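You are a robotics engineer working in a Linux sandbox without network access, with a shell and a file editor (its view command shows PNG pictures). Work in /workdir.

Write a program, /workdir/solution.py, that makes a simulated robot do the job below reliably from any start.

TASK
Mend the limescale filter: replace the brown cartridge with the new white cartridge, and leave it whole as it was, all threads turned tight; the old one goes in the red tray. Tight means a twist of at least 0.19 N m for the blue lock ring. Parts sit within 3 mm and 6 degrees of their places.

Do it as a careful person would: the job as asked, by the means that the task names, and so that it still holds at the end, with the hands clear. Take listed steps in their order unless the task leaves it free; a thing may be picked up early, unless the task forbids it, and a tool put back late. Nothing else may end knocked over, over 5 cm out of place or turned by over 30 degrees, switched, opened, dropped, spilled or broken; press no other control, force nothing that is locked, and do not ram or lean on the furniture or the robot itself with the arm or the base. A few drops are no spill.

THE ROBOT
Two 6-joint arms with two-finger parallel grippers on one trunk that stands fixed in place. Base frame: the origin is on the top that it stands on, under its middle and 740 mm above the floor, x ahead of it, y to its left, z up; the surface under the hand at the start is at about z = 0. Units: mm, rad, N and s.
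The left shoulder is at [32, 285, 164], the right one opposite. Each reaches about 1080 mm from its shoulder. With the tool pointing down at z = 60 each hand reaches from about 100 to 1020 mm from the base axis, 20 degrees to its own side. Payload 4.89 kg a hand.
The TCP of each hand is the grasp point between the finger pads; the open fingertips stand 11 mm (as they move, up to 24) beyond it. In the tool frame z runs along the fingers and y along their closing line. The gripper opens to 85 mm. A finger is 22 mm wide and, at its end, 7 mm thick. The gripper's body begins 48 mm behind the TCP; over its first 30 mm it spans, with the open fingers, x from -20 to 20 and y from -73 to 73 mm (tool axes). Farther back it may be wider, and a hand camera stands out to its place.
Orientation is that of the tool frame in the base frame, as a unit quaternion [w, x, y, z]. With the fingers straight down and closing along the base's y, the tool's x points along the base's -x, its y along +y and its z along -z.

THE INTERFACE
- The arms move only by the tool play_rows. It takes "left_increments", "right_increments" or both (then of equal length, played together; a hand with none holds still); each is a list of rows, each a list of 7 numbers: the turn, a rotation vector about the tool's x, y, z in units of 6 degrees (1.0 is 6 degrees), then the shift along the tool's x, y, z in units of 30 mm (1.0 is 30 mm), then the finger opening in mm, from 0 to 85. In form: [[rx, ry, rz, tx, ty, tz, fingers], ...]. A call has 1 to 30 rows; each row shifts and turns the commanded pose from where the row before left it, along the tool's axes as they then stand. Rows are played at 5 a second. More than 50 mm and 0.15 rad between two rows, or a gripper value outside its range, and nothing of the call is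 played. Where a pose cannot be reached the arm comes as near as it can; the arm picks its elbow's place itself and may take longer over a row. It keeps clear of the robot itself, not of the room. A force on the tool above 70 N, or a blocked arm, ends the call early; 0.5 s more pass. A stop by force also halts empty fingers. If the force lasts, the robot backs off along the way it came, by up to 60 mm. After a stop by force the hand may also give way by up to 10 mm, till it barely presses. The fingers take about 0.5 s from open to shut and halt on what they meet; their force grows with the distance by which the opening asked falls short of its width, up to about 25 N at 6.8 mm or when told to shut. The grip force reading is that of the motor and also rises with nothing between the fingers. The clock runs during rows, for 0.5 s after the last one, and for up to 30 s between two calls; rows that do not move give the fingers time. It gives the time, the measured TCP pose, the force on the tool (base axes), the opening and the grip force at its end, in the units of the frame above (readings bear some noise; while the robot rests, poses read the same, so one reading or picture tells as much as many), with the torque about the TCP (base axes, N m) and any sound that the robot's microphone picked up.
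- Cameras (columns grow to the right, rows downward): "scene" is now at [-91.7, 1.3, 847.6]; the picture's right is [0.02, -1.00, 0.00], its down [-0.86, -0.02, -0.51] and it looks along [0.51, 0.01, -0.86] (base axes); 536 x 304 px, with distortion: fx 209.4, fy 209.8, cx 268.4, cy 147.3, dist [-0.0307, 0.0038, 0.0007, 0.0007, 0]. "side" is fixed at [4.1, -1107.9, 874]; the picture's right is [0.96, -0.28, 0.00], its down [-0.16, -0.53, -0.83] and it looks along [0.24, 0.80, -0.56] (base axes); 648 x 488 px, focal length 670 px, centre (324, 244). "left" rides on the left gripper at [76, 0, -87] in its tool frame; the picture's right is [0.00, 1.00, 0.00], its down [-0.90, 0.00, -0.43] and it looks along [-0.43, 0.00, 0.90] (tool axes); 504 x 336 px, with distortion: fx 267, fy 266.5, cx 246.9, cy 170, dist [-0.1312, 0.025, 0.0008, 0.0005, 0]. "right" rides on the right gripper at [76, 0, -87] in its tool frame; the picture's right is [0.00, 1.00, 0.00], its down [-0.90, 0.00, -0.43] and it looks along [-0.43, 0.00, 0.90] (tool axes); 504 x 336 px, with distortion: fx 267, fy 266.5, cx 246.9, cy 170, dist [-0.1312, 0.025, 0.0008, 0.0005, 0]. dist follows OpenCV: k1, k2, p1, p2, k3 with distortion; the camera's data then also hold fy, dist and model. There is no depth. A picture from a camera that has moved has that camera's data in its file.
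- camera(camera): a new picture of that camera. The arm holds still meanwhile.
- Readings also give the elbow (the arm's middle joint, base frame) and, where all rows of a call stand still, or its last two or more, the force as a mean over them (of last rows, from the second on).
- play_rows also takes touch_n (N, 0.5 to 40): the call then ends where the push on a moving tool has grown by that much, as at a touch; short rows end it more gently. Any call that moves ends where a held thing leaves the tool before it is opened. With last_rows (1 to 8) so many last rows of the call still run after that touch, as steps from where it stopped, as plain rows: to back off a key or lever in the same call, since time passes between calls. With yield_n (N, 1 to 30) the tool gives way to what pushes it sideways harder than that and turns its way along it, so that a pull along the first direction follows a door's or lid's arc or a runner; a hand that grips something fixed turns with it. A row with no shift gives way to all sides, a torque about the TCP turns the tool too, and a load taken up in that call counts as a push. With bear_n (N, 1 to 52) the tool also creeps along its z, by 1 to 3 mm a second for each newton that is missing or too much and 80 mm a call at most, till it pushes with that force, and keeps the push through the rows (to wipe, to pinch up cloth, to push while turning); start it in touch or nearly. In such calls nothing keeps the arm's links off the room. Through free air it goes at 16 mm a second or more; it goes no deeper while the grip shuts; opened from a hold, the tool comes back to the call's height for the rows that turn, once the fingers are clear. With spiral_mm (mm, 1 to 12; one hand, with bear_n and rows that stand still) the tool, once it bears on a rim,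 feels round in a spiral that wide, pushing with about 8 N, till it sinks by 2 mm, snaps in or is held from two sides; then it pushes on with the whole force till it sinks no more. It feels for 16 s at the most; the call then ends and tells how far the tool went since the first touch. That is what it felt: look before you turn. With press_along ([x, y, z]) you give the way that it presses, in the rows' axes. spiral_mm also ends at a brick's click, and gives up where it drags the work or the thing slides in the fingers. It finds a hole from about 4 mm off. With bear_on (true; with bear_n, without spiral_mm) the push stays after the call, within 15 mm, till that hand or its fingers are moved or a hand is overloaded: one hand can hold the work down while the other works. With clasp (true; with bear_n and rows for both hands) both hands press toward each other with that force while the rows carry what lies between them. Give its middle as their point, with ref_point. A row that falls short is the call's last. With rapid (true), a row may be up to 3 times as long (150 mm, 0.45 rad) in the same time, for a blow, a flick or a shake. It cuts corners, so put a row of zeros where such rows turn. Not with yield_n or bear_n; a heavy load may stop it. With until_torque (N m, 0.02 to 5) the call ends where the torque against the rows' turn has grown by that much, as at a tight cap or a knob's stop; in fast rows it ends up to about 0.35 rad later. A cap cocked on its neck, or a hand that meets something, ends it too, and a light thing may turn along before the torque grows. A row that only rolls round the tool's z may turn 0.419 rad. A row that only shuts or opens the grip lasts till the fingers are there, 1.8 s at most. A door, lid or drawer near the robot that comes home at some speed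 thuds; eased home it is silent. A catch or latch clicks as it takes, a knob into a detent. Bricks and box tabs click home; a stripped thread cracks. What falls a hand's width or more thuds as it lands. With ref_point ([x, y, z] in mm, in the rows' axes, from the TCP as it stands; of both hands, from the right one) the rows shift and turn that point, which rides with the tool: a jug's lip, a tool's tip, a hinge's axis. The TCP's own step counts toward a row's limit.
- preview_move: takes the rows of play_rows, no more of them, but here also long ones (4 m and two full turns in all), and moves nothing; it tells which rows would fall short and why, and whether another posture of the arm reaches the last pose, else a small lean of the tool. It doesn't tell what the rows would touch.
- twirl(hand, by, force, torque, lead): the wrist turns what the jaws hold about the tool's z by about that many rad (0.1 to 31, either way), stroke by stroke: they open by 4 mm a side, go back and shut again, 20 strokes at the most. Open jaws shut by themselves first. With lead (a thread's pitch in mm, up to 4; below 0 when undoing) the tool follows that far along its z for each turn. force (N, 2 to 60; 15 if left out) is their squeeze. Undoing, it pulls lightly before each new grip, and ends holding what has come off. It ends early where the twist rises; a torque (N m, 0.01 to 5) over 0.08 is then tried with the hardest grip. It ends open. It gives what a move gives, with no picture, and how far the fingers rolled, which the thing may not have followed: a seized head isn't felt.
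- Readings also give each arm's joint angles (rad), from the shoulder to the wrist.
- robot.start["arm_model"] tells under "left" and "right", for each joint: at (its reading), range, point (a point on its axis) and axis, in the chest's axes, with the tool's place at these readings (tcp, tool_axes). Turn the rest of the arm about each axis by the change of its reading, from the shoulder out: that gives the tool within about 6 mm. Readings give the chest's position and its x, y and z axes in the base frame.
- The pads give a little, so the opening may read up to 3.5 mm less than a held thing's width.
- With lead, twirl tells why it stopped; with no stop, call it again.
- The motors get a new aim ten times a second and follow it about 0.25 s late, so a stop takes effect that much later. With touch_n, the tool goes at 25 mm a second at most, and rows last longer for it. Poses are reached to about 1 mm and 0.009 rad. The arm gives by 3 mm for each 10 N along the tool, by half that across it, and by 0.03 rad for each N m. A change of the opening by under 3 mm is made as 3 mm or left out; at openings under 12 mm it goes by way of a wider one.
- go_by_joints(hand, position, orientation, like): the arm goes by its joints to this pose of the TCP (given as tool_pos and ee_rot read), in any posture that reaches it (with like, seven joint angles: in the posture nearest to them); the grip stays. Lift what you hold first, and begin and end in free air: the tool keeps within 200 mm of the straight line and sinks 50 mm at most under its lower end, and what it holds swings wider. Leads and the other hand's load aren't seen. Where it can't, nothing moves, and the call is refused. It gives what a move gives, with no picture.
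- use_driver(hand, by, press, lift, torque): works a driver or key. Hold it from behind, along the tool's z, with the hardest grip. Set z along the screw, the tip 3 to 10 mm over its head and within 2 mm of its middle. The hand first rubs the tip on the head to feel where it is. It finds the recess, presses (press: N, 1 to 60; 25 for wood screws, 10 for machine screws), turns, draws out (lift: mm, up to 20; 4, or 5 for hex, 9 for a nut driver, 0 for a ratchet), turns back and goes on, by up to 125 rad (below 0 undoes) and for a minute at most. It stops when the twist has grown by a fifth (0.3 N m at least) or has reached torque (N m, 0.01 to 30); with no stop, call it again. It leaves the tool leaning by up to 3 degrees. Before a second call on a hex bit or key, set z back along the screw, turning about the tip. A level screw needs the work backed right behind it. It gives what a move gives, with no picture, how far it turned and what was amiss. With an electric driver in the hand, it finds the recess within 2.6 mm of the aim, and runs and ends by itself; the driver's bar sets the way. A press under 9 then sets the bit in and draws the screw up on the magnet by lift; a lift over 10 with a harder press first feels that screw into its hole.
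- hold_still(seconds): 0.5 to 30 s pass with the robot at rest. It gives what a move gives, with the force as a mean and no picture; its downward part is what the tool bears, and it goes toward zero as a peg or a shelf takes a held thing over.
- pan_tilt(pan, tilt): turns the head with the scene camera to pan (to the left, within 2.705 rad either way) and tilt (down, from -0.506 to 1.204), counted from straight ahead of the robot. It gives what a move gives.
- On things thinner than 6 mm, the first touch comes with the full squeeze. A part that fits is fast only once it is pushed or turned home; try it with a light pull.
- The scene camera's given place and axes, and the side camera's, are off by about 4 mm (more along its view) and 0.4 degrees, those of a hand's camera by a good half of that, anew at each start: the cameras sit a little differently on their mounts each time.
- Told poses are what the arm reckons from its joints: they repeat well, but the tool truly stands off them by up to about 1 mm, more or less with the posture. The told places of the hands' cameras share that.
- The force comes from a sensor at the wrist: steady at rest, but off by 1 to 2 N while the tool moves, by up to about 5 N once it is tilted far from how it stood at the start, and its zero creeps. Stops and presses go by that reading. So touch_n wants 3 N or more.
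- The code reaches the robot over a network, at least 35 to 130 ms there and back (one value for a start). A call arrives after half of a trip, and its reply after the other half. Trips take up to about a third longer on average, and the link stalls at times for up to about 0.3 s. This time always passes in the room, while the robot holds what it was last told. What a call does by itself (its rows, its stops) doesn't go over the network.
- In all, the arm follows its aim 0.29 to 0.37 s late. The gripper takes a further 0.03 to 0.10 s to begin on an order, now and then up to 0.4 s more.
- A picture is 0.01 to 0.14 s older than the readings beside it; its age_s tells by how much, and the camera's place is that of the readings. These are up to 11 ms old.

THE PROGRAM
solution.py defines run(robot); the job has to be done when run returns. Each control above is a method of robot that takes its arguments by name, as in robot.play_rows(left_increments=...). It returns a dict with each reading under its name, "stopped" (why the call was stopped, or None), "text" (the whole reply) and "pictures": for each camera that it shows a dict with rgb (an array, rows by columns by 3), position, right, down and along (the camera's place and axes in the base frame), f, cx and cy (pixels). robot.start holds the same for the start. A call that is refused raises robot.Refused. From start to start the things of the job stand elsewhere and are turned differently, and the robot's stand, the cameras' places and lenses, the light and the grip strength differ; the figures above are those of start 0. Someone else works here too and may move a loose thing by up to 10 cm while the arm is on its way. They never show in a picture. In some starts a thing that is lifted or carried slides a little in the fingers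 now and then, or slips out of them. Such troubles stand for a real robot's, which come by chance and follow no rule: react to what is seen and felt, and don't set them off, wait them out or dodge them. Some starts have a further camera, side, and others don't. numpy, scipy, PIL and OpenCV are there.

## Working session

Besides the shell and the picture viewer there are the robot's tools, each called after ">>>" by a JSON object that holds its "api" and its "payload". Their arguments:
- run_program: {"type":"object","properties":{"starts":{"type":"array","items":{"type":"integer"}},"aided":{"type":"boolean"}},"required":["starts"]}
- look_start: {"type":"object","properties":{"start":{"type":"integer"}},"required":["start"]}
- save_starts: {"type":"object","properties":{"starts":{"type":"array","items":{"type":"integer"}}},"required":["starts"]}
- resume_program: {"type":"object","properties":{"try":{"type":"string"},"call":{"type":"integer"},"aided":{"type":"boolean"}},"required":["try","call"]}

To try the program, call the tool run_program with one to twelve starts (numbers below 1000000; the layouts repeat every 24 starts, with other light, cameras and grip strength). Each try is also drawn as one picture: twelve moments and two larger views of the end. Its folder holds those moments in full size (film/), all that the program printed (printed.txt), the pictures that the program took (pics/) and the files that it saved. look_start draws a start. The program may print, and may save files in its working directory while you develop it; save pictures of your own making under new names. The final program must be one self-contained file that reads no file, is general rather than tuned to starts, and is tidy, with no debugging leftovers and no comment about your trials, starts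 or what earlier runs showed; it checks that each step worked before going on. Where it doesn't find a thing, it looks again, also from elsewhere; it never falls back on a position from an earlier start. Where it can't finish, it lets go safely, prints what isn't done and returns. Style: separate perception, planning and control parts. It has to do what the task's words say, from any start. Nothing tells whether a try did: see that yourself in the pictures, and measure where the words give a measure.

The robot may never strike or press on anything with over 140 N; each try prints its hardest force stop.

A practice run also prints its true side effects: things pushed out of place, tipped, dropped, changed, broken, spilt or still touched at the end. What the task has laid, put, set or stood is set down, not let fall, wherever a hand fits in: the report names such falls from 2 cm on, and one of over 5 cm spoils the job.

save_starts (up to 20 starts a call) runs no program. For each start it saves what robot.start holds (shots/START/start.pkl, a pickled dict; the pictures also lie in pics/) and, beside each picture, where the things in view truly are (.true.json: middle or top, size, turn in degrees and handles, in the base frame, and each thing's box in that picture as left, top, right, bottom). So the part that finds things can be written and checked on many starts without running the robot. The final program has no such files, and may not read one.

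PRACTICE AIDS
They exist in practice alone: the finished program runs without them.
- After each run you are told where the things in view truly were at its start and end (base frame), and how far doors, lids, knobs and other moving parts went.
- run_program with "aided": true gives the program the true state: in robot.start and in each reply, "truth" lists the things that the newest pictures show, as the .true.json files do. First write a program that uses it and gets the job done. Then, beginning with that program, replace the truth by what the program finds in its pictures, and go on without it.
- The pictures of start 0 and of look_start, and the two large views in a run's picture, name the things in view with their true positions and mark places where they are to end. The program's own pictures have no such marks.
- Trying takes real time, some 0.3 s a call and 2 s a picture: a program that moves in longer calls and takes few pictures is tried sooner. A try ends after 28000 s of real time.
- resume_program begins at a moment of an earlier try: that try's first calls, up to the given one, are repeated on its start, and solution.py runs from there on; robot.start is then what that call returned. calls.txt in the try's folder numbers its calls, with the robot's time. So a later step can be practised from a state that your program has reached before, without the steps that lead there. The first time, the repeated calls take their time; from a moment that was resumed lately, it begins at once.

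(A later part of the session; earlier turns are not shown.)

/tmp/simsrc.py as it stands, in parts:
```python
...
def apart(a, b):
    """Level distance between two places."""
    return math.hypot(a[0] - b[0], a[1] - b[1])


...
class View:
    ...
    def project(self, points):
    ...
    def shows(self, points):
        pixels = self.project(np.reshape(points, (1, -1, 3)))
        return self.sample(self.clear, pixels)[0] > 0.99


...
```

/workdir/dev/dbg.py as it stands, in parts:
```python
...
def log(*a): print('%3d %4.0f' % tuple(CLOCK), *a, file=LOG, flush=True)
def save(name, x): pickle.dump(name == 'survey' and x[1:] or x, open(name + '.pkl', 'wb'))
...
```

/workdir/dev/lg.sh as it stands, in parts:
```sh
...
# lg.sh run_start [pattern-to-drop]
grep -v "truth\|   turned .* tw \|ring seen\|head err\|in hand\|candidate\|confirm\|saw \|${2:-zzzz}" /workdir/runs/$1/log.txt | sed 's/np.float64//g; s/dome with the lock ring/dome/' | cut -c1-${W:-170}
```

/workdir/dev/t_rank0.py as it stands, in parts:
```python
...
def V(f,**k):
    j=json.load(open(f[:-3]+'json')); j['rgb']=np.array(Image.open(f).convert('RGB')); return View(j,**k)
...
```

>>> {"api": "run_program", "payload": {"starts": [120,121,122,123,124,125,126,127,128,129,130,143], "aided": true}}

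```text
start 120: the program ran to its end; ended at 813 s after 579 calls; force stops 0; side effects: none; picture: runs/036_start120/film.png
truly, at the start (base frame, mm): limescale filter head middle [227.0, -33.0, 29.0], turned -127.0 degrees; white cartridge middle [229.0, 181.0, 46.0], turned -122.0 degrees; clear filter dome middle [227.0, -33.0, 85.0], turned -127.0 degrees; blue lock ring middle [227.0, -33.0, 52.0], turned -127.0 degrees; brown cartridge middle [227.0, -33.0, 80.0], turned -127.0 degrees; scale scrap top [277.0, -233.0, 4.0], turned -75.0 degrees; limescale filter leaflet middle [550.0, -278.0, 133.0], turned -75.0 degrees; blue pyjama top middle [549.0, 418.0, 23.0], its own corners (two of the hem, then the upper outer ends) [[460.0, 398.0, 2.0], [530.0, 339.0, 15.0], [604.0, 330.0, 11.0], [514.0, 519.0, 1.0]], the middle of its top edge [656.0, 384.0, 14.0], 24% lying open; red tray middle [277.0, -233.0, 15.0], turned -75.0 degrees; cartridge stand middle [276.0, 214.0, 10.0], turned -93.0 degrees
truly, at the end (base frame, mm): limescale filter head middle [226.0, -35.0, 29.0], turned -127.0 degrees; white cartridge middle [226.0, -35.0, 80.0], turned -122.0 degrees; clear filter dome middle [373.0, -54.0, 27.0], turned -116.0 degrees; blue lock ring middle [367.0, -50.0, 29.0], turned -144.0 degrees; brown cartridge middle [277.0, -233.0, 42.0], turned -127.0 degrees; scale scrap top [277.0, -233.0, 4.0], turned -75.0 degrees; muddy handkerchief middle [-253.0, -782.0, 21.0], its own corners [[-133.0, -702.0, 21.0], [-326.0, -662.0, 21.0], [-367.0, -857.0, 21.0], [-174.0, -897.0, 21.0]], 100% lying open
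Note: the dome with the lock ring slipped out of the fingers; fetching it.
Stopped: no hand gets at the lying dome with the lock ring. Not done: put the dome back, tighten the lock ring, clear the hands.

start 121: the program ran to its end; ended at 1114 s after 833 calls; force stops 0; side effects: none; picture: runs/036_start121/film.png
truly, at the start (base frame, mm): limescale filter head middle [277.0, 5.0, 29.0], turned -86.0 degrees; white cartridge middle [248.0, 211.0, 46.0], turned -2.0 degrees; clear filter dome middle [277.0, 5.0, 85.0], turned -86.0 degrees; blue lock ring middle [277.0, 5.0, 52.0], turned -86.0 degrees; brown cartridge middle [277.0, 5.0, 80.0], turned -86.0 degrees; scale scrap top [237.0, -218.0, 4.0], turned -75.0 degrees; limescale filter leaflet middle [495.0, -370.0, 133.0], turned -81.0 degrees; blue pyjama top middle [499.0, 418.0, 23.0], its own corners (two of the hem, then the upper outer ends) [[410.0, 398.0, 2.0], [480.0, 339.0, 15.0], [554.0, 330.0, 11.0], [464.0, 519.0, 1.0]], the middle of its top edge [606.0, 384.0, 14.0], 24% lying open; red tray middle [237.0, -218.0, 15.0], turned -75.0 degrees
truly, at the end (base frame, mm): limescale filter head middle [277.0, 6.0, 29.0], turned -86.0 degrees; white cartridge middle [276.0, 6.0, 80.0], turned -1.0 degrees; clear filter dome middle [377.0, -14.0, 43.0], turned -52.0 degrees; blue lock ring middle [377.0, -14.0, 9.0], turned -81.0 degrees; brown cartridge middle [238.0, -217.0, 42.0], turned -86.0 degrees; scale scrap top [237.0, -218.0, 4.0], turned -75.0 degrees; muddy handkerchief middle [-303.0, -782.0, 21.0], its own corners [[-183.0, -702.0, 21.0], [-376.0, -662.0, 21.0], [-417.0, -857.0, 21.0], [-224.0, -897.0, 21.0]], 100% lying open
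Note: the dome with the lock ring slipped out of the fingers; fetching it.
Note: the dome with the lock ring slipped out of the fingers; fetching it.
Note: the dome with the lock ring slipped out of the fingers; fetching it.
Stopped: the dome with the lock ring could not be picked up. Not done: put the dome back, tighten the lock ring, clear the hands.

start 122: the program ran to its end; ended at 1136 s after 856 calls; force stops 0; side effects: none; picture: runs/036_start122/film.png
truly, at the start (base frame, mm): limescale filter head middle [244.0, 21.0, 29.0], turned -117.0 degrees; white cartridge middle [185.0, 265.0, 14.0], turned 147.0 degrees; clear filter dome middle [244.0, 21.0, 85.0], turned -117.0 degrees; blue lock ring middle [244.0, 21.0, 52.0], turned -117.0 degrees; brown cartridge middle [244.0, 21.0, 80.0], turned -117.0 degrees; scale scrap top [92.0, -193.0, 4.0], turned -121.0 degrees; limescale filter leaflet middle [416.0, -358.0, 133.0], turned -90.0 degrees; blue pyjama top middle [399.0, 418.0, 23.0], its own corners (two of the hem, then the upper outer ends) [[310.0, 398.0, 2.0], [380.0, 339.0, 15.0], [454.0, 330.0, 11.0], [364.0, 519.0, 1.0]], the middle of its top edge [506.0, 384.0, 14.0], 24% lying open
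truly, at the end (base frame, mm): limescale filter head middle [245.0, 22.0, 29.0], turned -117.0 degrees; white cartridge middle [245.0, 22.0, 80.0], turned -82.0 degrees; clear filter dome middle [512.0, -18.0, 24.0], turned 105.0 degrees; blue lock ring middle [483.0, -24.0, 28.0], turned 104.0 degrees; brown cartridge middle [93.0, -194.0, 42.0], turned -113.0 degrees; scale scrap top [92.0, -193.0, 4.0], turned -121.0 degrees; muddy handkerchief middle [-403.0, -782.0, 21.0], its own corners [[-283.0, -702.0, 21.0], [-476.0, -662.0, 21.0], [-517.0, -857.0, 21.0], [-324.0, -897.0, 21.0]], 100% lying open; damp guest towel middle [-48.0, -822.0, 35.0], its own corners [[43.0, -791.0, 23.0], [-56.0, -736.0, 23.0], [-206.0, -914.0, 23.0], [49.0, -928.0, 24.0]], 49% lying open
Note: the dome with the lock ring slipped out of the fingers; fetching it.
Note: the dome with the lock ring slipped out of the fingers; fetching it.
Note: the dome with the lock ring slipped out of the fingers; fetching it.
Note: the dome with the lock ring slipped out of the fingers; fetching it.
Stopped: the dome with the lock ring could not be picked up. Not done: put the dome back, tighten the lock ring, clear the hands.

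start 123: the program ran to its end; ended at 1032 s after 806 calls; force stops 0; side effects: none; picture: runs/036_start123/film.png
truly, at the start (base frame, mm): limescale filter head middle [174.0, 39.0, 29.0], turned -67.0 degrees; white cartridge middle [220.0, 312.0, 14.0], turned 27.0 degrees; clear filter dome middle [174.0, 39.0, 85.0], turned -67.0 degrees; blue lock ring middle [174.0, 39.0, 52.0], turned -67.0 degrees; brown cartridge middle [174.0, 39.0, 80.0], turned -67.0 degrees; scale scrap top [275.0, -156.0, 4.0], turned -60.0 degrees; blue pyjama top middle [499.0, 468.0, 23.0], its own corners (two of the hem, then the upper outer ends) [[410.0, 448.0, 2.0], [480.0, 389.0, 15.0], [554.0, 380.0, 11.0], [464.0, 569.0, 1.0]], the middle of its top edge [606.0, 434.0, 14.0], 24% lying open; limescale filter leaflet middle [542.0, -322.0, 133.0], turned -96.0 degrees
truly, at the end (base frame, mm): limescale filter head middle [174.0, 39.0, 29.0], turned -67.0 degrees; white cartridge middle [174.0, 39.0, 80.0], turned 77.0 degrees; clear filter dome middle [246.0, 157.0, 27.0], turned -123.0 degrees; blue lock ring middle [256.0, 150.0, 28.0], turned -127.0 degrees; brown cartridge middle [274.0, -157.0, 42.0], turned -68.0 degrees; scale scrap top [275.0, -156.0, 4.0], turned -60.0 degrees; muddy handkerchief middle [-303.0, -732.0, 21.0], its own corners [[-183.0, -652.0, 21.0], [-376.0, -612.0, 21.0], [-417.0, -807.0, 21.0], [-224.0, -847.0, 21.0]], 100% lying open
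Note: the dome with the lock ring slipped out of the fingers; fetching it.
Note: the dome with the lock ring slipped out of the fingers; fetching it.
Stopped: the dome with the lock ring could not be picked up. Not done: put the dome back, tighten the lock ring, clear the hands.

start 124: the program ran to its end; ended at 1106 s after 888 calls; force stops 0; side effects: none; picture: runs/036_start124/film.png
truly, at the start (base frame, mm): limescale filter head middle [396.0, -114.0, 29.0], turned -14.0 degrees; white cartridge middle [262.0, 186.0, 46.0], turned 66.0 degrees; clear filter dome middle [396.0, -114.0, 85.0], turned -14.0 degrees; blue lock ring middle [396.0, -114.0, 52.0], turned -14.0 degrees; brown cartridge middle [396.0, -114.0, 80.0], turned -14.0 degrees; scale scrap top [287.0, -302.0, 4.0], turned -93.0 degrees; limescale filter leaflet middle [612.0, -382.0, 133.0], turned -90.0 degrees; blue pyjama top middle [549.0, 368.0, 23.0], its own corners (two of the hem, then the upper outer ends) [[460.0, 348.0, 2.0], [530.0, 289.0, 15.0], [604.0, 280.0, 11.0], [513.0, 469.0, 1.0]], the middle of its top edge [656.0, 335.0, 14.0], 24% lying open
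truly, at the end (base frame, mm): limescale filter head middle [398.0, -113.0, 29.0], turned -13.0 degrees; white cartridge middle [397.0, -113.0, 80.0], turned 66.0 degrees; clear filter dome middle [478.0, -7.0, 24.0], turned 159.0 degrees; blue lock ring middle [469.0, -34.0, 28.0], turned 161.0 degrees; brown cartridge middle [286.0, -302.0, 42.0], turned -13.0 degrees; scale scrap top [287.0, -302.0, 4.0], turned -93.0 degrees; muddy handkerchief middle [-252.0, -832.0, 21.0], its own corners [[-133.0, -752.0, 21.0], [-326.0, -712.0, 21.0], [-367.0, -907.0, 21.0], [-174.0, -947.0, 21.0]], 100% lying open
Note: the dome with the lock ring slipped out of the fingers; fetching it.
Note: the dome with the lock ring slipped out of the fingers; fetching it.
Stopped: the dome with the lock ring could not be picked up. Not done: put the dome back, tighten the lock ring, clear the hands.

start 125: the program ran to its end; ended at 900 s after 729 calls; force stops 0; side effects: none; picture: runs/036_start125/film.png
truly, at the start (base frame, mm): limescale filter head middle [291.0, -64.0, 29.0], turned -177.0 degrees; white cartridge middle [214.0, 171.0, 46.0], turned 166.0 degrees; clear filter dome middle [291.0, -64.0, 85.0], turned -177.0 degrees; blue lock ring middle [291.0, -64.0, 52.0], turned -177.0 degrees; brown cartridge middle [291.0, -64.0, 80.0], turned -177.0 degrees; scale scrap top [201.0, -274.0, 4.0], turned -56.0 degrees; limescale filter leaflet middle [509.0, -349.0, 133.0], turned -91.0 degrees; red tray middle [201.0, -274.0, 15.0], turned -56.0 degrees; blue pyjama top middle [449.0, 368.0, 23.0], its own corners (two of the hem, then the upper outer ends) [[360.0, 348.0, 2.0], [430.0, 289.0, 15.0], [504.0, 280.0, 11.0], [413.0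, 469.0, 1.0]], the middle of its top edge [556.0, 335.0, 14.0], 24% lying open
truly, at the end (base frame, mm): limescale filter head middle [291.0, -64.0, 29.0], turned -177.0 degrees; white cartridge middle [292.0, -64.0, 80.0], turned 166.0 degrees; clear filter dome middle [321.0, 110.0, 24.0], turned -147.0 degrees; blue lock ring middle [336.0, 88.0, 28.0], turned -145.0 degrees; brown cartridge middle [199.0, -275.0, 42.0], turned 152.0 degrees; scale scrap top [201.0, -274.0, 4.0], turned -56.0 degrees; muddy handkerchief middle [-352.0, -832.0, 21.0], its own corners [[-233.0, -752.0, 21.0], [-426.0, -712.0, 21.0], [-467.0, -907.0, 21.0], [-274.0, -947.0, 21.0]], 100% lying open
Note: the dome with the lock ring slipped out of the fingers; fetching it.
Stopped: the dome with the lock ring could not be picked up. Not done: put the dome back, tighten the lock ring, clear the hands.

start 126: the program ran to its end; ended at 900 s after 649 calls; force stops 0; side effects: none; picture: runs/036_start126/film.png
truly, at the start (base frame, mm): limescale filter head middle [251.0, 40.0, 29.0], turned -117.0 degrees; white cartridge middle [384.0, 296.0, 14.0], turned -24.0 degrees; clear filter dome middle [251.0, 40.0, 85.0], turned -117.0 degrees; blue lock ring middle [251.0, 40.0, 52.0], turned -117.0 degrees; brown cartridge middle [251.0, 40.0, 80.0], turned -117.0 degrees; scale scrap top [360.0, -305.0, 4.0], turned -85.0 degrees; limescale filter leaflet middle [611.0, -327.0, 133.0], turned -75.0 degrees; blue pyjama top middle [599.0, 418.0, 23.0], its own corners (two of the hem, then the upper outer ends) [[510.0, 398.0, 2.0], [580.0, 339.0, 15.0], [654.0, 330.0, 11.0], [564.0, 519.0, 1.0]], the middle of its top edge [706.0, 384.0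, 14.0], 24% lying open; cartridge stand middle [314.0, 217.0, 10.0], turned -98.0 degrees; red tray middle [360.0, -305.0, 15.0], turned -85.0 degrees
truly, at the end (base frame, mm): limescale filter head middle [251.0, 40.0, 29.0], turned -115.0 degrees; white cartridge middle [251.0, 40.0, 80.0], turned 74.0 degrees; clear filter dome middle [251.0, 41.0, 85.0], turned 45.0 degrees; blue lock ring middle [251.0, 40.0, 57.0], turned 105.0 degrees; brown cartridge middle [359.0, -305.0, 42.0], turned -116.0 degrees; scale scrap top [360.0, -305.0, 4.0], turned -85.0 degrees; muddy handkerchief middle [-203.0, -782.0, 21.0], its own corners [[-83.0, -702.0, 21.0], [-276.0, -662.0, 21.0], [-317.0, -857.0, 21.0], [-124.0, -897.0, 21.0]], 100% lying open
Note: the dome with the lock ring slipped out of the fingers; fetching it.
Note: the dome with the lock ring slipped out of the fingers; fetching it.
Note: the dome with the lock ring slipped out of the fingers; fetching it.
Note: the dome with the lock ring slipped out of the fingers; fetching it.
Note: the dome with the lock ring slipped out of the fingers; fetching it.
Done.

start 127: the program ran to its end; ended at 1359 s after 1100 calls; force stops 0; side effects: none; picture: runs/036_start127/film.png
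truly, at the start (base frame, mm): limescale filter head middle [226.0, 48.0, 29.0], turned -141.0 degrees; white cartridge middle [263.0, 204.0, 46.0], turned -146.0 degrees; clear filter dome middle [226.0, 48.0, 85.0], turned -141.0 degrees; blue lock ring middle [226.0, 48.0, 52.0], turned -141.0 degrees; brown cartridge middle [226.0, 48.0, 80.0], turned -141.0 degrees; scale scrap top [354.0, -249.0, 4.0], turned -116.0 degrees; limescale filter leaflet middle [631.0, -352.0, 133.0], turned -86.0 degrees; blue pyjama top middle [599.0, 418.0, 23.0], its own corners (two of the hem, then the upper outer ends) [[510.0, 398.0, 2.0], [580.0, 339.0, 15.0], [654.0, 330.0, 11.0], [564.0, 519.0, 1.0]], the middle of its top edge [706.0, 384.0, 14.0], 24% lying open; red tray middle [354.0, -249.0, 15.0], turned -116.0 degrees; cartridge stand middle [294.0, 212.0, 10.0], turned -68.0 degrees
truly, at the end (base frame, mm): limescale filter head middle [226.0, 48.0, 29.0], turned -141.0 degrees; white cartridge middle [226.0, 47.0, 80.0], turned -146.0 degrees; clear filter dome middle [375.0, 160.0, 35.0], turned 132.0 degrees; blue lock ring middle [358.0, 150.0, 9.0], turned 159.0 degrees; brown cartridge middle [353.0, -249.0, 42.0], turned -141.0 degrees; scale scrap top [354.0, -249.0, 4.0], turned -116.0 degrees; muddy handkerchief middle [-203.0, -782.0, 21.0], its own corners [[-83.0, -702.0, 21.0], [-276.0, -662.0, 21.0], [-317.0, -857.0, 21.0], [-124.0, -897.0, 21.0]], 100% lying open
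Note: the dome with the lock ring slipped out of the fingers; fetching it.
Note: the dome with the lock ring slipped out of the fingers; fetching it.
Note: the dome with the lock ring slipped out of the fingers; fetching it.
Note: the dome with the lock ring slipped out of the fingers; fetching it.
Note: the dome with the lock ring slipped out of the fingers; fetching it.
Note: the dome with the lock ring slipped out of the fingers; fetching it.
Stopped: the dome with the lock ring could not be picked up. Not done: put the dome back, tighten the lock ring, clear the hands.

start 128: the program ran to its end; ended at 1235 s after 896 calls; force stops 0; side effects: none; picture: runs/036_start128/film.png
truly, at the start (base frame, mm): limescale filter head middle [263.0, 20.0, 29.0], turned -96.0 degrees; white cartridge middle [350.0, 274.0, 14.0], turned -15.0 degrees; clear filter dome middle [263.0, 20.0, 85.0], turned -96.0 degrees; blue lock ring middle [263.0, 20.0, 52.0], turned -96.0 degrees; brown cartridge middle [263.0, 20.0, 80.0], turned -96.0 degrees; scale scrap top [375.0, -283.0, 4.0], turned -62.0 degrees; limescale filter leaflet middle [632.0, -311.0, 133.0], turned -97.0 degrees; blue pyjama top middle [599.0, 418.0, 23.0], its own corners (two of the hem, then the upper outer ends) [[510.0, 398.0, 2.0], [580.0, 339.0, 15.0], [654.0, 330.0, 11.0], [564.0, 519.0, 1.0]], the middle of its top edge [706.0, 384.0, 14.0], 24% lying open; red tray middle [375.0, -283.0, 15.0], turned -62.0 degrees; cartridge stand middle [303.0, 168.0, 10.0], turned -76.0 degrees
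truly, at the end (base frame, mm): limescale filter head middle [263.0, 20.0, 29.0], turned -96.0 degrees; white cartridge middle [263.0, 20.0, 80.0], turned -57.0 degrees; clear filter dome middle [297.0, -63.0, 36.0], turned 68.0 degrees; blue lock ring middle [319.0, -61.0, 9.0], turned -77.0 degrees; brown cartridge middle [375.0, -283.0, 42.0], turned -82.0 degrees; scale scrap top [375.0, -283.0, 4.0], turned -62.0 degrees; muddy handkerchief middle [-203.0, -782.0, 21.0], its own corners [[-83.0, -702.0, 21.0], [-276.0, -662.0, 21.0], [-317.0, -857.0, 21.0], [-124.0, -897.0, 21.0]], 100% lying open
Note: the dome with the lock ring slipped out of the fingers; fetching it.
Note: the dome with the lock ring slipped out of the fingers; fetching it.
Note: the dome with the lock ring slipped out of the fingers; fetching it.
Stopped: the dome with the lock ring could not be picked up. Not done: put the dome back, tighten the lock ring, clear the hands.

start 129: the simulator could not run this start; take another

start 130: the program ran to its end; ended at 979 s after 795 calls; force stops 0; side effects: none; picture: runs/036_start130/film.png
truly, at the start (base frame, mm): limescale filter head middle [270.0, 8.0, 29.0], turned -36.0 degrees; white cartridge middle [294.0, 229.0, 46.0], turned -50.0 degrees; clear filter dome middle [270.0, 8.0, 85.0], turned -36.0 degrees; blue lock ring middle [270.0, 8.0, 52.0], turned -36.0 degrees; brown cartridge middle [270.0, 8.0, 80.0], turned -36.0 degrees; scale scrap top [317.0, -269.0, 4.0], turned -107.0 degrees; limescale filter leaflet middle [564.0, -365.0, 133.0], turned -78.0 degrees; blue pyjama top middle [549.0, 368.0, 23.0], its own corners (two of the hem, then the upper outer ends) [[460.0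, 348.0, 2.0], [530.0, 289.0, 15.0], [604.0, 280.0, 11.0], [514.0, 469.0, 1.0]], the middle of its top edge [656.0, 334.0, 14.0], 24% lying open; red tray middle [317.0, -269.0, 15.0], turned -107.0 degrees
truly, at the end (base frame, mm): limescale filter head middle [269.0, 9.0, 29.0], turned -35.0 degrees; white cartridge middle [269.0, 10.0, 80.0], turned -51.0 degrees; clear filter dome middle [428.0, -13.0, 24.0], turned -5.0 degrees; blue lock ring middle [434.0, 10.0, 28.0], turned -14.0 degrees; brown cartridge middle [316.0, -268.0, 42.0], turned -35.0 degrees; scale scrap top [317.0, -269.0, 4.0], turned -107.0 degrees; muddy handkerchief middle [-253.0, -832.0, 21.0], its own corners [[-133.0, -752.0, 21.0], [-326.0, -712.0, 21.0], [-367.0, -907.0, 21.0], [-174.0, -947.0, 21.0]], 100% lying open
Note: the dome with the lock ring slipped out of the fingers; fetching it.
Note: the dome with the lock ring slipped out of the fingers; fetching it.
Stopped: the dome with the lock ring could not be picked up. Not done: put the dome back, tighten the lock ring, clear the hands.

start 143: the program ran to its end; ended at 1111 s after 825 calls; force stops 0; side effects: none; picture: runs/036_start143/film.png
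truly, at the start (base frame, mm): limescale filter head middle [238.0, 82.0, 29.0], turned -135.0 degrees; white cartridge middle [225.0, 283.0, 46.0], turned 33.0 degrees; clear filter dome middle [238.0, 82.0, 85.0], turned -135.0 degrees; blue lock ring middle [238.0, 82.0, 52.0], turned -135.0 degrees; brown cartridge middle [238.0, 82.0, 80.0], turned -135.0 degrees; scale scrap top [234.0, -244.0, 4.0], turned -108.0 degrees; blue pyjama top middle [499.0, 418.0, 23.0], its own corners (two of the hem, then the upper outer ends) [[410.0, 398.0, 2.0], [480.0, 339.0, 15.0], [554.0, 330.0, 11.0], [464.0, 519.0, 1.0]], the middle of its top edge [606.0, 384.0, 14.0], 24% lying open; limescale filter leaflet middle [494.0, -339.0, 133.0], turned -96.0 degrees
truly, at the end (base frame, mm): limescale filter head middle [240.0, 83.0, 29.0], turned -136.0 degrees; white cartridge middle [240.0, 82.0, 80.0], turned 32.0 degrees; clear filter dome middle [561.0, 46.0, 21.0], turned 85.0 degrees; blue lock ring middle [270.0, 186.0, 13.0], turned 32.0 degrees; brown cartridge middle [234.0, -244.0, 42.0], turned -139.0 degrees; scale scrap top [234.0, -244.0, 4.0], turned -108.0 degrees; muddy handkerchief middle [-303.0, -782.0, 21.0], its own corners [[-183.0, -702.0, 21.0], [-376.0, -662.0, 21.0], [-417.0, -857.0, 21.0], [-224.0, -897.0, 21.0]], 100% lying open
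Note: the dome with the lock ring slipped out of the fingers; fetching it.
Note: the dome with the lock ring slipped out of the fingers; fetching it.
Note: the dome with the lock ring slipped out of the fingers; fetching it.
Note: the dome with the lock ring slipped out of the fingers; fetching it.
Stopped: the dome with the lock ring could not be picked up. Not done: put the dome back, tighten the lock ring, clear the hands.
```

```bash
cd /workdir; cp dev/solution_v035.py solution.py; for d in runs/036_start*; do echo "## $d"; [ -f $d/log.txt ] && grep -E "INJECT|OUTCOME|TROUBLE|missed|gripped dome" $d/log.txt | sed 's/np.float64//g; s/dome with the lock ring/dome/' | awk '/INJECT/{f=1} f' | cut -c1-140 | awk '/missed/{m++; if(m>2) next} !/missed/{m=0} 1'; done
```

```text
## runs/036_start120
370  529 INJECT  dome row 7 of 11 [292.2 -31.5 220.8]
487  681 OUTCOME dome [373.0, -54.0, 27.0] tilt 104 ring [367.0, -50.0, 29.0] tilt 114 sep 7.5
574  797 TROUBLE no hand gets at the lying dome
## runs/036_start121
358  500 INJECT  dome row 7 of 8 [308.8  37.9 221.2]
379  524 OUTCOME dome [402.0, 5.0, 25.0] tilt 101 ring [384.0, 8.0, 28.0] tilt 90 sep 18.5
388  538 gripped dome left w 36.8 yaw -11 [-10.4  65.6 -56.5   0. ] F [0.1 0.8 5. ] off [0.2 0.2 0.6]
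408  570 gripped dome left w 36.8 yaw -60 [ 0.3 63.   0.1  0. ] F [-0.4 -0.3  1.2] off [-0.1 -0.4  0. ]
411  571 INJECT  dome row 1 of 9 [426.1   7.7 162. ]
431  595 OUTCOME dome [426.0, 7.0, 43.0] tilt 0 ring [426.0, 8.0, 10.0] tilt 0 sep 33.0
442  610 gripped dome left w 36.8 yaw 0 [-0.3 63.   0.1  0. ] F [-0.2 -0.1  1.3] off [-0.3 -0.3 -0. ]
449  616 INJECT  dome row 3 of 4 [276.8   6.3 189. ]
476  644 OUTCOME dome [378.0, -14.0, 43.0] tilt 180 ring [377.0, -14.0, 9.0] tilt 180 sep 34.0
485  657 missed dome True 41.6 [375.9 -15.1  62.9] [375.7 -14.5  62.9]
495  669 missed dome True 41.6 [375.7 -14.6  62.7] [375.7 -14.3  62.9]
826 1094 TROUBLE the dome could not be picked up
## runs/036_start122
401  587 INJECT  dome row 6 of 7 [290.   21.6 220.6]
424  611 OUTCOME dome [374.0, -7.0, 25.0] tilt 100 ring [354.0, 0.0, 28.0] tilt 90 sep 21.4
633  868 gripped dome left w 36.5 yaw -198 [ 9.6 59.9 86.3  0. ] F [ 0.1 -2.4  0.8] off [ 0.4 -0.3  0.5]
656  913 gripped dome left w 38.0 yaw -30 [-0.5 63.6 -0.1  0. ] F [-0.1 -1.6  1.3] off [-0.2  0.7  0.6]
659  914 INJECT  dome row 0 of 10 [436.9 -30.4 132.7]
679  938 OUTCOME dome [443.0, -31.0, 43.0] tilt 0 ring [442.0, -31.0, 10.0] tilt 0 sep 33.0
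690  953 gripped dome left w 36.9 yaw -105 [-0.3 62.6  0.3  0. ] F [ 0.2 -1.6  1.2] off [-0.1  0.3 -0.4]
693  954 INJECT  dome row 3 of 12 [442.7 -31.  220.6]
720  985 OUTCOME dome [445.0, -30.0, 43.0] tilt 0 ring [444.0, -30.0, 10.0] tilt 0 sep 33.0
731 1000 gripped dome left w 37.2 yaw -105 [ 0.5 63.3  0.3  0. ] F [-0.1 -1.6  1.5] off [ 0.7 -0.7  0.3]
734 1001 INJECT  dome row 2 of 12 [444.4 -29.4 191.7]
760 1031 OUTCOME dome [512.0, -18.0, 24.0] tilt 99 ring [483.0, -24.0, 28.0] tilt 90 sep 29.9
850 1117 TROUBLE the dome could not be picked up
## runs/036_start123
402  569 INJECT  dome row 7 of 8 [197.   78.1 221. ]
427  596 OUTCOME dome [277.0, 112.0, 26.0] tilt 102 ring [264.0, 105.0, 28.0] tilt 92 sep 14.9
633  824 gripped dome left w 36.8 yaw 26 [ -9.6  65.  -56.7   0. ] F [-1.4  0.3  1.8] off [-0.4 -0.2 -0.1]
657  859 gripped dome left w 36.8 yaw 90 [-0.5 62.6 -0.2  0. ] F [-0.5  0.   1.3] off [-0.3 -0.5 -0.4]
664  865 INJECT  dome row 1 of 4 [174.4  61.  204.6]
691  892 OUTCOME dome [246.0, 157.0, 27.0] tilt 90 ring [256.0, 150.0, 28.0] tilt 90 sep 12.2
800 1011 TROUBLE the dome could not be picked up
## runs/036_start124
373  514 INJECT  dome row 1 of 4 [413.8 -96.7 204.5]
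400  542 OUTCOME dome [427.0, -15.0, 24.0] tilt 98 ring [400.0, -27.0, 28.0] tilt 92 sep 29.8
594  764 gripped dome left w 36.7 yaw 29 [ -9.7  66.1 -56.4   0. ] F [ 0.4  1.6 -0.5] off [ 0.3  0.7 -0.2]
614  796 gripped dome left w 36.7 yaw -30 [ 0.3 63.3  0.1  0. ] F [ 0.4  0.6 -0.5] off [ 0.2 -0.4  0.3]
617  797 INJECT  dome row 7 of 9 [ 444.9 -108.   221.3]
762  974 OUTCOME dome [478.0, -7.0, 24.0] tilt 99 ring [469.0, -34.0, 28.0] tilt 90 sep 28.7
882 1087 TROUBLE the dome could not be picked up
## runs/036_start125
397  545 INJECT  dome row 4 of 8 [329.7  33.9 221.7]
426  578 OUTCOME dome [321.0, 110.0, 24.0] tilt 99 ring [336.0, 88.0, 28.0] tilt 90 sep 26.9
724  884 TROUBLE the dome could not be picked up
## runs/036_start126
331  492 INJECT  dome row 0 of 10 [363.5 -23.9 132.6]
347  512 OUTCOME dome [363.0, -25.0, 43.0] tilt 0 ring [363.0, -24.0, 10.0] tilt 0 sep 33.0
354  523 gripped dome left w 37.4 yaw 30 [-0.2 63.  -0.3  0. ] F [ 0.8 -0.7  0.5] off [-0.1 -0.2  0. ]
359  527 INJECT  dome row 1 of 4 [270.   51.6 205. ]
494  693 OUTCOME dome [432.0, 22.0, 25.0] tilt 101 ring [429.0, 5.0, 29.0] tilt 94 sep 17.7
503  708 gripped dome left w 37.1 yaw 79 [ -9.6  65.1 -56.7   0. ] F [2.2 0.6 1.6] off [-0.7 -0.3 -0.1]
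523  742 gripped dome left w 36.7 yaw -90 [-0.2 63.3  0.1  0. ] F [ 0.6 -0.1  0.6] off [0.3 0.2 0.3]
526  743 INJECT  dome row 9 of 12 [300.8  10.  221.3]
549  769 OUTCOME dome [324.0, 19.0, 43.0] tilt 0 ring [324.0, 17.0, 10.0] tilt 0 sep 33.1
558  781 gripped dome left w 38.2 yaw 15 [ 0.1 63.  -0.2  0. ] F [0.7 0.1 0.5] off [ 0.2 -0.4  0. ]
561  783 INJECT  dome row 3 of 6 [323.2  17.6 221. ]
588  812 OUTCOME dome [324.0, 17.0, 43.0] tilt 0 ring [324.0, 18.0, 10.0] tilt 0 sep 33.0
595  823 gripped dome left w 38.2 yaw -165 [-0.1 63.1 -0.1  0. ] F [ 0.7 -0.3  0.3] off [-0.1  0.5  0.1]
598  824 INJECT  dome row 4 of 9 [299.6  17.7 221.1]
617  845 OUTCOME dome [322.0, 18.0, 43.0] tilt 0 ring [323.0, 18.0, 10.0] tilt 0 sep 33.0
626  857 gripped dome left w 38.2 yaw -45 [ 0.4 62.8 -0.   0. ] F [ 0.6 -0.2  0.6] off [ 0.4 -0.1 -0.2]
## runs/036_start127
325  450 INJECT  dome row 0 of 8 [317.2 -44.7 165.9]
347  474 OUTCOME dome [318.0, -46.0, 43.0] tilt 0 ring [318.0, -47.0, 10.0] tilt 0 sep 33.0
358  487 gripped dome left w 36.8 yaw -45 [ 0.  62.9 -0.1  0. ] F [0.7 0.9 0. ] off [ 0.6  0.6 -0.1]
362  490 INJECT  dome row 0 of 7 [317.8 -47.6 160.8]
382  511 OUTCOME dome [317.0, -46.0, 43.0] tilt 0 ring [317.0, -46.0, 10.0] tilt 0 sep 33.0
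393  525 gripped dome left w 36.8 yaw -105 [ 0.  62.8  0.1  0. ] F [0.8 1.1 0.1] off [ 0.2 -0.1 -0.2]
396  527 INJECT  dome row 6 of 8 [237.9 -10.4 220.8]
525  684 OUTCOME dome [378.0, -34.0, 25.0] tilt 100 ring [357.0, -38.0, 28.0] tilt 90 sep 21.6
536  700 gripped dome left w 36.8 yaw 11 [-10.5  65.8 -56.8   0. ] F [ 2.4 -0.1  1.8] off [0.4 0.1 0.6]
562  727 OUTCOME dome [378.0, -34.0, 24.0] tilt 99 ring [353.0, -39.0, 28.0] tilt 90 sep 25.8
780  963 gripped dome left w 36.8 yaw 12 [ -9.   65.8 -57.    0. ] F [ 3.2 -0.3  2. ] off [ 0.3 -0.3 -0.8]
803  997 gripped dome left w 36.8 yaw -45 [ 0.8 62.7 -0.4  0. ] F [2.1 0.2 0.1] off [ 0.6 -0.5 -0.3]
806  999 INJECT  dome row 6 of 10 [335.9  -1.3 220.7]
845 1039 OUTCOME dome [373.0, 139.0, 36.0] tilt 106 ring [358.0, 125.0, 9.0] tilt 180 sep 33.9
856 1053 missed dome True 28.8 [359.3 124.1  62.6] [358.7 124.1  62.8]
868 1067 missed dome True 29.6 [357.2 130.3  63. ] [356.7 130.1  62.9]
940 1158 gripped dome left w 38.4 yaw -90 [-0.4 62.8  0.6  0. ] F [ 2.3 -0.8  3.4] off [ 0.3  0.4 -0.2]
961 1179 OUTCOME dome [355.0, 177.0, 37.0] tilt 123 ring [354.0, 155.0, 9.0] tilt 180 sep 35.6
970 1191 missed dome True 32.3 [356.2 154.4  64.8] [355.2 153.9  62.8]
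984 1208 missed dome True 31.5 [357.8 150.   65.5] [356.7 149.9  62.8]
1094 1343 TROUBLE the dome could not be picked up
## runs/036_start128
359  520 INJECT  dome row 3 of 10 [394.3  20.  220.6]
384  549 OUTCOME dome [440.0, 3.0, 29.0] tilt 108 ring [443.0, 2.0, 29.0] tilt 119 sep 3.2
408  576 missed dome False 56.4 [415.6   6.2  52.7] [415.7   6.3  31.2]
423  598 gripped dome left w 36.4 yaw -195 [ 9.  59.9 86.6  0. ] F [ 0.  -0.4 -0.1] off [ 0.4  0.2 -0. ]
442  634 gripped dome left w 36.8 yaw 15 [ 0.2 62.4 -0.   0. ] F [-0.1  0.5 -0. ] off [ 0.2 -0.2 -0.6]
445  635 INJECT  dome row 7 of 8 [307.5  31.  220.4]
470  663 OUTCOME dome [327.0, 25.0, 43.0] tilt 0 ring [327.0, 25.0, 12.0] tilt 6 sep 31.0
481  679 gripped dome left w 36.8 yaw -165 [ 0.1 63.1  0.1  0. ] F [-0.2  0.3  0. ] off [-0.2  0.5  0.1]
484  681 INJECT  dome row 6 of 8 [247.    9.5 221.1]
509  709 OUTCOME dome [319.0, -30.0, 36.0] tilt 81 ring [346.0, -48.0, 9.0] tilt 180 sep 42.2
521  724 missed dome True 29.2 [348.3 -47.1  73.3] [347.6 -47.6  63.1]
534  740 missed dome True 29.2 [337.3 -54.6  72.1] [337.2 -54.5  63.1]
889 1215 TROUBLE the dome could not be picked up
## runs/036_start130
420  564 INJECT  dome row 3 of 9 [428.4   9.  220.3]
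447  594 OUTCOME dome [434.0, -66.0, 26.0] tilt 102 ring [432.0, -52.0, 28.0] tilt 91 sep 14.3
458  609 gripped dome left w 36.5 yaw -86 [ -7.1  42.4 -98.2   0. ] F [0.  0.3 0.1] off [ 0.3 -0.5  0.1]
789  961 TROUBLE the dome could not be picked up
## runs/036_start143
331  480 INJECT  dome row 0 of 10 [306.1 -30.7 132.7]
349  501 OUTCOME dome [306.0, -30.0, 43.0] tilt 0 ring [305.0, -30.0, 10.0] tilt 0 sep 33.0
358  514 gripped dome left w 38.2 yaw 105 [-0.5 62.7 -0.   0. ] F [-0.2 -0.1  0.9] off [ 0.1 -0.5 -0.3]
362  517 INJECT  dome row 6 of 10 [268.9  48.  259.8]
387  545 OUTCOME dome [280.0, 27.0, 43.0] tilt 0 ring [280.0, 27.0, 12.0] tilt 5 sep 31.0
398  559 gripped dome left w 38.2 yaw 105 [ 0.4 63.  -0.3  0. ] F [ 0.2 -0.2  0.6] off [-0.1  0.4  0. ]
402  562 INJECT  dome row 5 of 8 [255.6  76.5 257.2]
427  590 OUTCOME dome [287.0, 193.0, 45.0] tilt 151 ring [272.0, 190.0, 13.0] tilt 171 sep 35.5
434  602 gripped dome left w 37.4 yaw -15 [-0.1 63.2 -0.   0. ] F [ 0.1 -0.2  0.8] off [0.1 0.7 0.2]
437  603 INJECT  dome row 8 of 9 [284.8  70.6 221.2]
460  631 OUTCOME dome [561.0, 46.0, 21.0] tilt 93 ring [270.0, 186.0, 13.0] tilt 171 sep 323.0
469  643 missed dome True 29.2 [269.9 184.2  63.1] [270.  184.4  63.3]
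481  658 missed dome True 29.2 [270.3 183.9  63.2] [270.1 184.5  63.2]
818 1093 TROUBLE the dome could not be picked up
```

```bash
cd /workdir; cat dev/p1a_cam.py | sed -n 1,100p; cat runs/036_start125/pics/$(ls runs/036_start125/pics | grep json | tail -1); echo; ls runs/036_start125/pics | grep png | tail -75 | tr '\n' ' '; grep camera runs/036_start125/calls.txt | tail -75 | cut -d' ' -f1 | tr '\n' ' '; awk '/INJECT/{f=1} f' runs/036_start125/log.txt | sed 's/np.float64//g; s/dome with the lock ring/dome/' | cut -c1-150 | head -30
```

```text
# ======================================================================================
# Perception
# ======================================================================================

# Margins, all positive inside the colour, over the log ratios red/green and blue/green.
COLOURS = {"blue": lambda r, b: (b - r - 0.12, b - 0.06),
           "green": lambda r, b: (-r - b - 0.09, -2 * r - 0.08),
           "red": lambda r, b: (r - 0.32, r + 2 * b + 0.08),
           "tan": lambda r, b: (-b - 0.75 * r, -b - 0.13, 2 * r - 0.16, b + 0.46),
           "grey": lambda r, b: (0.09 - np.abs(r + b), 0.13 - (r - b), 0.22 - (b - r)),
           "brass": lambda r, b: (-b - 0.27, r + 0.04, 0.08 - b - r)}


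class View:
    """A picture with its camera. `mount` corrects a hand camera's place (mm) and turn (degrees)."""

    def __init__(self, picture, mount=None, open_fingers=True):
        self.rgb = np.asarray(picture["rgb"], np.float32)
        self.height, self.width = self.rgb.shape[:2]
        self.focal = np.array([picture["f"], picture.get("fy", picture["f"])])
        self.centre = np.array([picture["cx"], picture["cy"]])
        self.dist = np.array(picture.get("dist", np.zeros(5)), float)
        u, _, vt = np.linalg.svd(np.array([picture[key] for key in ("right", "down", "along")], float))
        self._told = np.array(picture["position"], float), u @ vt
        self.set_mount(np.zeros(6) if mount is None else mount)
        self.clear = np.ones((self.height, self.width), bool)
        if open_fingers:
            rows, columns = np.mgrid[:self.height, :self.width]
            x, y = np.abs(columns - self.centre[0]) / self.focal[0], (rows - self.centre[1]) / self.focal[1]
            self.clear = ~((y > 0.12) & (x > 0.27) & (x < 0.33 + 1.5 * y)) & (y < 0.58)

    @cached_property
    def _chroma(self):
        """Log ratios of red and of blue to green, counted from the picture's grey."""
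        smooth = cv2.GaussianBlur(self.rgb, (0, 0), 0.7)
        lit = np.log(smooth[self.clear & (smooth[..., 1] > 60)] + 1)
        ratios, grey = lit[:, ::2] - lit[:, 1:2], np.array([0.0, -0.06])
        for spread in (0.3, 0.15, 0.08):
            near = ratios[np.abs(ratios - grey).max(1) < spread]
            grey = np.median(near, 0) if len(near) > 500 else grey
        red, blue = np.clip(grey, (-0.17, -0.2), (0.12, 0.08))
        logs = np.log(smooth * np.exp([-red, 0.0, -blue]) + 60)
        return logs[..., 0] - logs[..., 1], logs[..., 2] - logs[..., 1]

    def tint(self, colour, margin=0.0):
        """How surely each pixel lies inside this colour by that margin, from 0 to 1."""
        return np.clip(0.5 + (np.min(COLOURS[colour](*self._chroma), 0) - margin) / 0.08, 0, 1) * self.clear

    def set_mount(self, mount):
        place, axes = self._told
        self.place = place + mount[:3] @ axes
        self.axes = Rotation.from_rotvec(np.radians(mount[3:])).as_matrix() @ axes

    def project(self, points):
        local = (np.asarray(points) - self.place) @ self.axes.T
        depth = np.maximum(local[..., 2], 1e-3)
        x, y = np.clip(local[..., 0] / depth, -1.8, 1.8), np.clip(local[..., 1] / depth, -1.8, 1.8)
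        k1, k2, p1, p2, k3 = self.dist
        r2 = x * x + y * y
        gain = 1 + r2 * (k1 + r2 * (k2 + r2 * k3))
        return np.stack([x * gain + 2 * p1 * x * y + p2 * (r2 + 2 * x * x),
                         y * gain + 2 * p2 * x * y + p1 * (r2 + 2 * y * y)], -1) * self.focal + self.centre

    def rays(self, pixels):
        pixels = np.asarray(pixels, float)
        flat = cv2.undistortPointsIter(((pixels - self.centre) / self.focal).reshape(-1, 1, 2), np.eye(3), self.dist,
                                       None, None, (cv2.TERM_CRITERIA_COUNT, 20, 0)).reshape(pixels.shape)
        return np.concatenate([flat, np.ones_like(flat[..., :1])], -1) @ self.axes

    def on_level(self, pixels, z):
        """Where the pixels' rays meet the level plane at this height."""
        rays = self.rays(pixels)
        return self.place + rays * (z - self.place[2]) / np.minimum(rays[..., 2:], -1e-3)

    def sample(self, image, pixels):
        """Values of an image of this view at the pixels (an array of rows); 0 outside."""
        return cv2.remap(np.asarray(image, np.float32), pixels.astype(np.float32), None, cv2.INTER_LINEAR)

    def shows(self, points):
        pixels = self.project(np.reshape(points, (1, -1, 3)))
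        return self.sample(self.clear, pixels)[0] > 0.99


def stereo_points(view, others, top=340.0):
    """Places of the textured spots of a view, by matching it to two others on level planes."""
    def grey(v):
        return cv2.GaussianBlur(np.log(v.rgb.mean(2) + 12), (0, 0), 0.8)

    def box(image):
        return cv2.blur(image, (7, 7))

    step = 8
    grid = np.stack(np.meshgrid(np.arange(0, view.width, step), np.arange(0, view.height, step)), -1) + (step - 1) / 2
    size = (grid.shape[1] * step, grid.shape[0] * step)
    base = max(apart(view.place, other.place) for other in others)
    near, far = 1 / (view.place[2] - top), 1 / (view.place[2] + 40)
    levels = view.place[2] - 1 / np.linspace(far, near, int((near - far) * base * view.focal[0] / 0.8))
    a = grey(view)
{"position": [304.6, 145.8, 287.9], "right": [0.8686, 0.4955, -0.0014], "down": [0.4478, -0.7837, 0.4305], "along": [0.2122, -0.3745, -0.9026], "f": 267.0, "cx": 246.9, "cy": 170.0, "fy": 266.5, "dist": [-0.1312, 0.025, 0.0008, 0.0005, 0], "model": "radial", "age_s": 0.055}
428_left.png 433_left.png 440_left.png 450_left.png 455_left.png 460_left.png 466_left.png 471_left.png 474_left.png 479_left.png 482_left.png 487_left.png 492_left.png 495_left.png 501_left.png 506_left.png 511_left.png 516_left.png 521_left.png 526_left.png 531_left.png 537_left.png 540_left.png 543_left.png 546_left.png 549_left.png 554_left.png 557_left.png 562_left.png 565_left.png 570_left.png 576_left.png 583_scene.png 589_right.png 592_right.png 597_right.png 600_right.png 605_right.png 610_right.png 613_right.png 619_right.png 624_right.png 635_left.png 641_left.png 646_left.png 651_left.png 654_left.png 659_left.png 664_left.png 667_left.png 670_left.png 675_left.png 680_left.png 686_left.png 691_left.png 694_left.png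 699_left.png 704_left.png 709_left.png 712_left.png 715_left.png 720_left.png 725_left.png 728_left.png 731_left.png 735_left.png 740_left.png 745_left.png 750_left.png 755_left.png 760_left.png 765_left.png 770_left.png 773_left.png 776_left.png 385 390 396 406 411 416 421 426 429 434 437 442 447 450 455 460 465 470 475 480 485 490 493 496 499 502 507 510 515 518 523 528 535 541 544 549 552 557 562 565 570 575 586 591 596 601 604 609 614 617 620 625 630 635 640 643 648 653 658 661 664 669 674 677 680 683 688 693 698 703 708 713 718 721 724 397  545 INJECT  dome row 4 of 8 [329.7  33.9 221.7]
398  549       truth clear filter dome [321.0, 110.0, 24.0] yaw -147.0 tilt 99
398  549       truth blue lock ring [336.0, 88.0, 28.0] yaw -145.0 tilt 90
398  549       text heard: thud
399  550 SLIPPED dome [334.5 -23.4 222.1]
406  560    on head? dome 5.0 sup 0.00
411  564    on head? dome 5.0 sup 0.00
421  573    confirm dome [341.7  80.3  30.5] [342.   80.2  30.6]
421  573 found dome Sighting(foot=array([342. ,  80.2,  30.6]), axis=array([-0.6,  0.8, -0.1]), support=(0.9428571428571428))
426  578    on head? white cartridge -1.6 sup 0.56
426  578 OUTCOME dome [321.0, 110.0, 24.0] tilt 99 ring [336.0, 88.0, 28.0] tilt 90 sep 26.9
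434  585 found dome Sighting(foot=array([342.1,  79.9,  30.4]), axis=array([-0.6,  0.8, -0.1]), support=(0.8285714285714286))
442  592 found dome Sighting(foot=array([342.2,  80.2,  30.4]), axis=array([-0.6,  0.8, -0.1]), support=(0.8714285714285714))
450  600 found dome Sighting(foot=array([341.7,  80.2,  30.5]), axis=array([-0.6,  0.8, -0.1]), support=(0.8285714285714286))
460  610 found dome Sighting(foot=array([342.1,  79.9,  30.4]), axis=array([-0.6,  0.8, -0.1]), support=(0.8571428571428571))
470  619 found dome Sighting(foot=array([341.8,  80.3,  30.4]), axis=array([-0.6,  0.8, -0.1]), support=(0.8428571428571429))
480  629 found dome Sighting(foot=array([342. ,  80.4,  30.4]), axis=array([-0.6,  0.8, -0.1]), support=(0.8428571428571429))
490  638 found dome Sighting(foot=array([341.8,  80.4,  30.4]), axis=array([-0.6,  0.8, -0.1]), support=(0.8428571428571429))
496  643 found dome Sighting(foot=array([341.8,  80.3,  30.3]), axis=array([-0.6,  0.8, -0.1]), support=(0.8428571428571429))
502  648 found dome Sighting(foot=array([342. ,  79.9,  30.3]), axis=array([-0.6,  0.8, -0.1]), support=(0.8428571428571429))
510  655 found dome Sighting(foot=array([342.1,  80.2,  30.3]), axis=array([-0.6,  0.8, -0.1]), support=(0.8285714285714286))
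518  662 found dome Sighting(foot=array([341.6,  80. ,  30.4]), axis=array([-0.6,  0.8, -0.1]), support=(0.8285714285714286))
528  671 found dome Sighting(foot=array([341.9,  79.9,  30.4]), axis=array([-0.6,  0.8, -0.1]), support=(0.8571428571428571))
532  686       settle [2.  0.8 1.4]
539  702       settle [ 0.3 -0.7  1.4]
579  745       settle [-1.   1.1 -1. ]
584  760       settle [-1.4 -0.8 -0.8]
630  800 found dome Sighting(foot=array([342. ,  80. ,  30.3]), axis=array([-0.6,  0.8, -0.1]), support=(0.8285714285714286))
640  809 found dome Sighting(foot=array([342. ,  80. ,  30.4]), axis=array([-0.6,  0.8, -0.1]), support=(0.8285714285714286))
648  816 found dome Sighting(foot=array([342.2,  80.3,  30.4]), axis=array([-0.6,  0.8, -0.1]), support=(0.8428571428571429))
```

```bash
cd /workdir; cat > dev/t_dd.py <<'E'
# data set of fallen domes: (run dir, call, picture file, truth of dome and ring at that call)
exec(open('/workdir/dev/t_rank0.py').read())
import re
def drops(pattern='036_start*'):
    for d in sorted(glob.glob('/workdir/runs/'+pattern)):
        if not os.path.exists(d+'/log.txt'): continue
        calls=[int(l.split()[0]) for l in open(d+'/calls.txt') if 'camera' in l and l.split()[0].isdigit()]
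        fs=sorted((f for f in glob.glob(d+'/pics/*.png') if '/000_' not in f),key=lambda f:int(os.path.basename(f).split('_')[0]))
        assert len(fs)==len(calls),(d,len(fs),len(calls))
        ev=[]
        for l in open(d+'/log.txt'):
            m=re.match(r'\s*(\d+)\s+\d+\s+truth (clear filter dome|blue lock ring) (\[.*\]) yaw (\S+) tilt (\S+)',l)
            if m: ev.append((int(m[1]),m[2].split()[-1],np.array(eval(m[3])),float(m[4]),float(m[5])))
            if 'gripped dome' in l: ev.append((int(l.split()[0]),'held',True))
            if 'SLIPPED' in l or 'set down dome' in l: ev.append((int(l.split()[0])+3,'held',False))
        for c,f in zip(calls,fs):
            T={'held':(False,)}
            for e in ev:
                if e[0]<=c: T[e[1]]=e[2:]
            if 'dome' in T and 'ring' in T and 'scene' not in f: yield d,c,f,T
def crop(v,c,half=75,size=220):
    p=v.project(c); r=half*v.focal[0]/np.linalg.norm(c-v.place)
    return Image.fromarray(v.rgb.astype(np.uint8)).transform((size,size),Image.EXTENT,(p[0]-r,p[1]-r,p[0]+r,p[1]+r),Image.BICUBIC),p,r
def sheet(ims,cols,out='/tmp/m.png'):
    w,h=ims[0].size; W=Image.new('RGB',(w*cols,h*((len(ims)+cols-1)//cols)))
    for k,im in enumerate(ims): W.paste(im,((k%cols)*w,(k//cols)*h))
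    W.save(out)
E
cat > /tmp/a.py <<'E'
exec(open('/workdir/dev/t_dd.py').read())
from PIL import ImageDraw
G={}
for d,c,f,T in drops():
    if T['held'][0] or T['dome'][2]<20 or T['dome'][0][2]>50: continue
    v=V(f)
    if v.place[2]<300 and v.shows(T['dome'][0]).all() and np.linalg.norm(v.place-T['dome'][0])<330:
        G.setdefault((d[-3:],tuple(T['dome'][0])),[]).append((c,f,v,T))
ims=[]
for k,L in G.items():
    hi=min((x for x in L if x[2].place[2]>270),key=lambda x:apart(x[2].place,x[3]['dome'][0]),default=None); lo=min(L,key=lambda x:x[2].place[2])
    for x in (hi or lo,lo):
        im=crop(x[2],x[3]['dome'][0],size=180)[0]; ImageDraw.Draw(im).text((2,2),'%s c%d z%.0f'%(k[0],x[0],x[2].place[2]),fill=(255,0,0)); ims.append(im)
print(len(G)); sheet(ims,8)
E
python3 /tmp/a.py
```

```text
38
```

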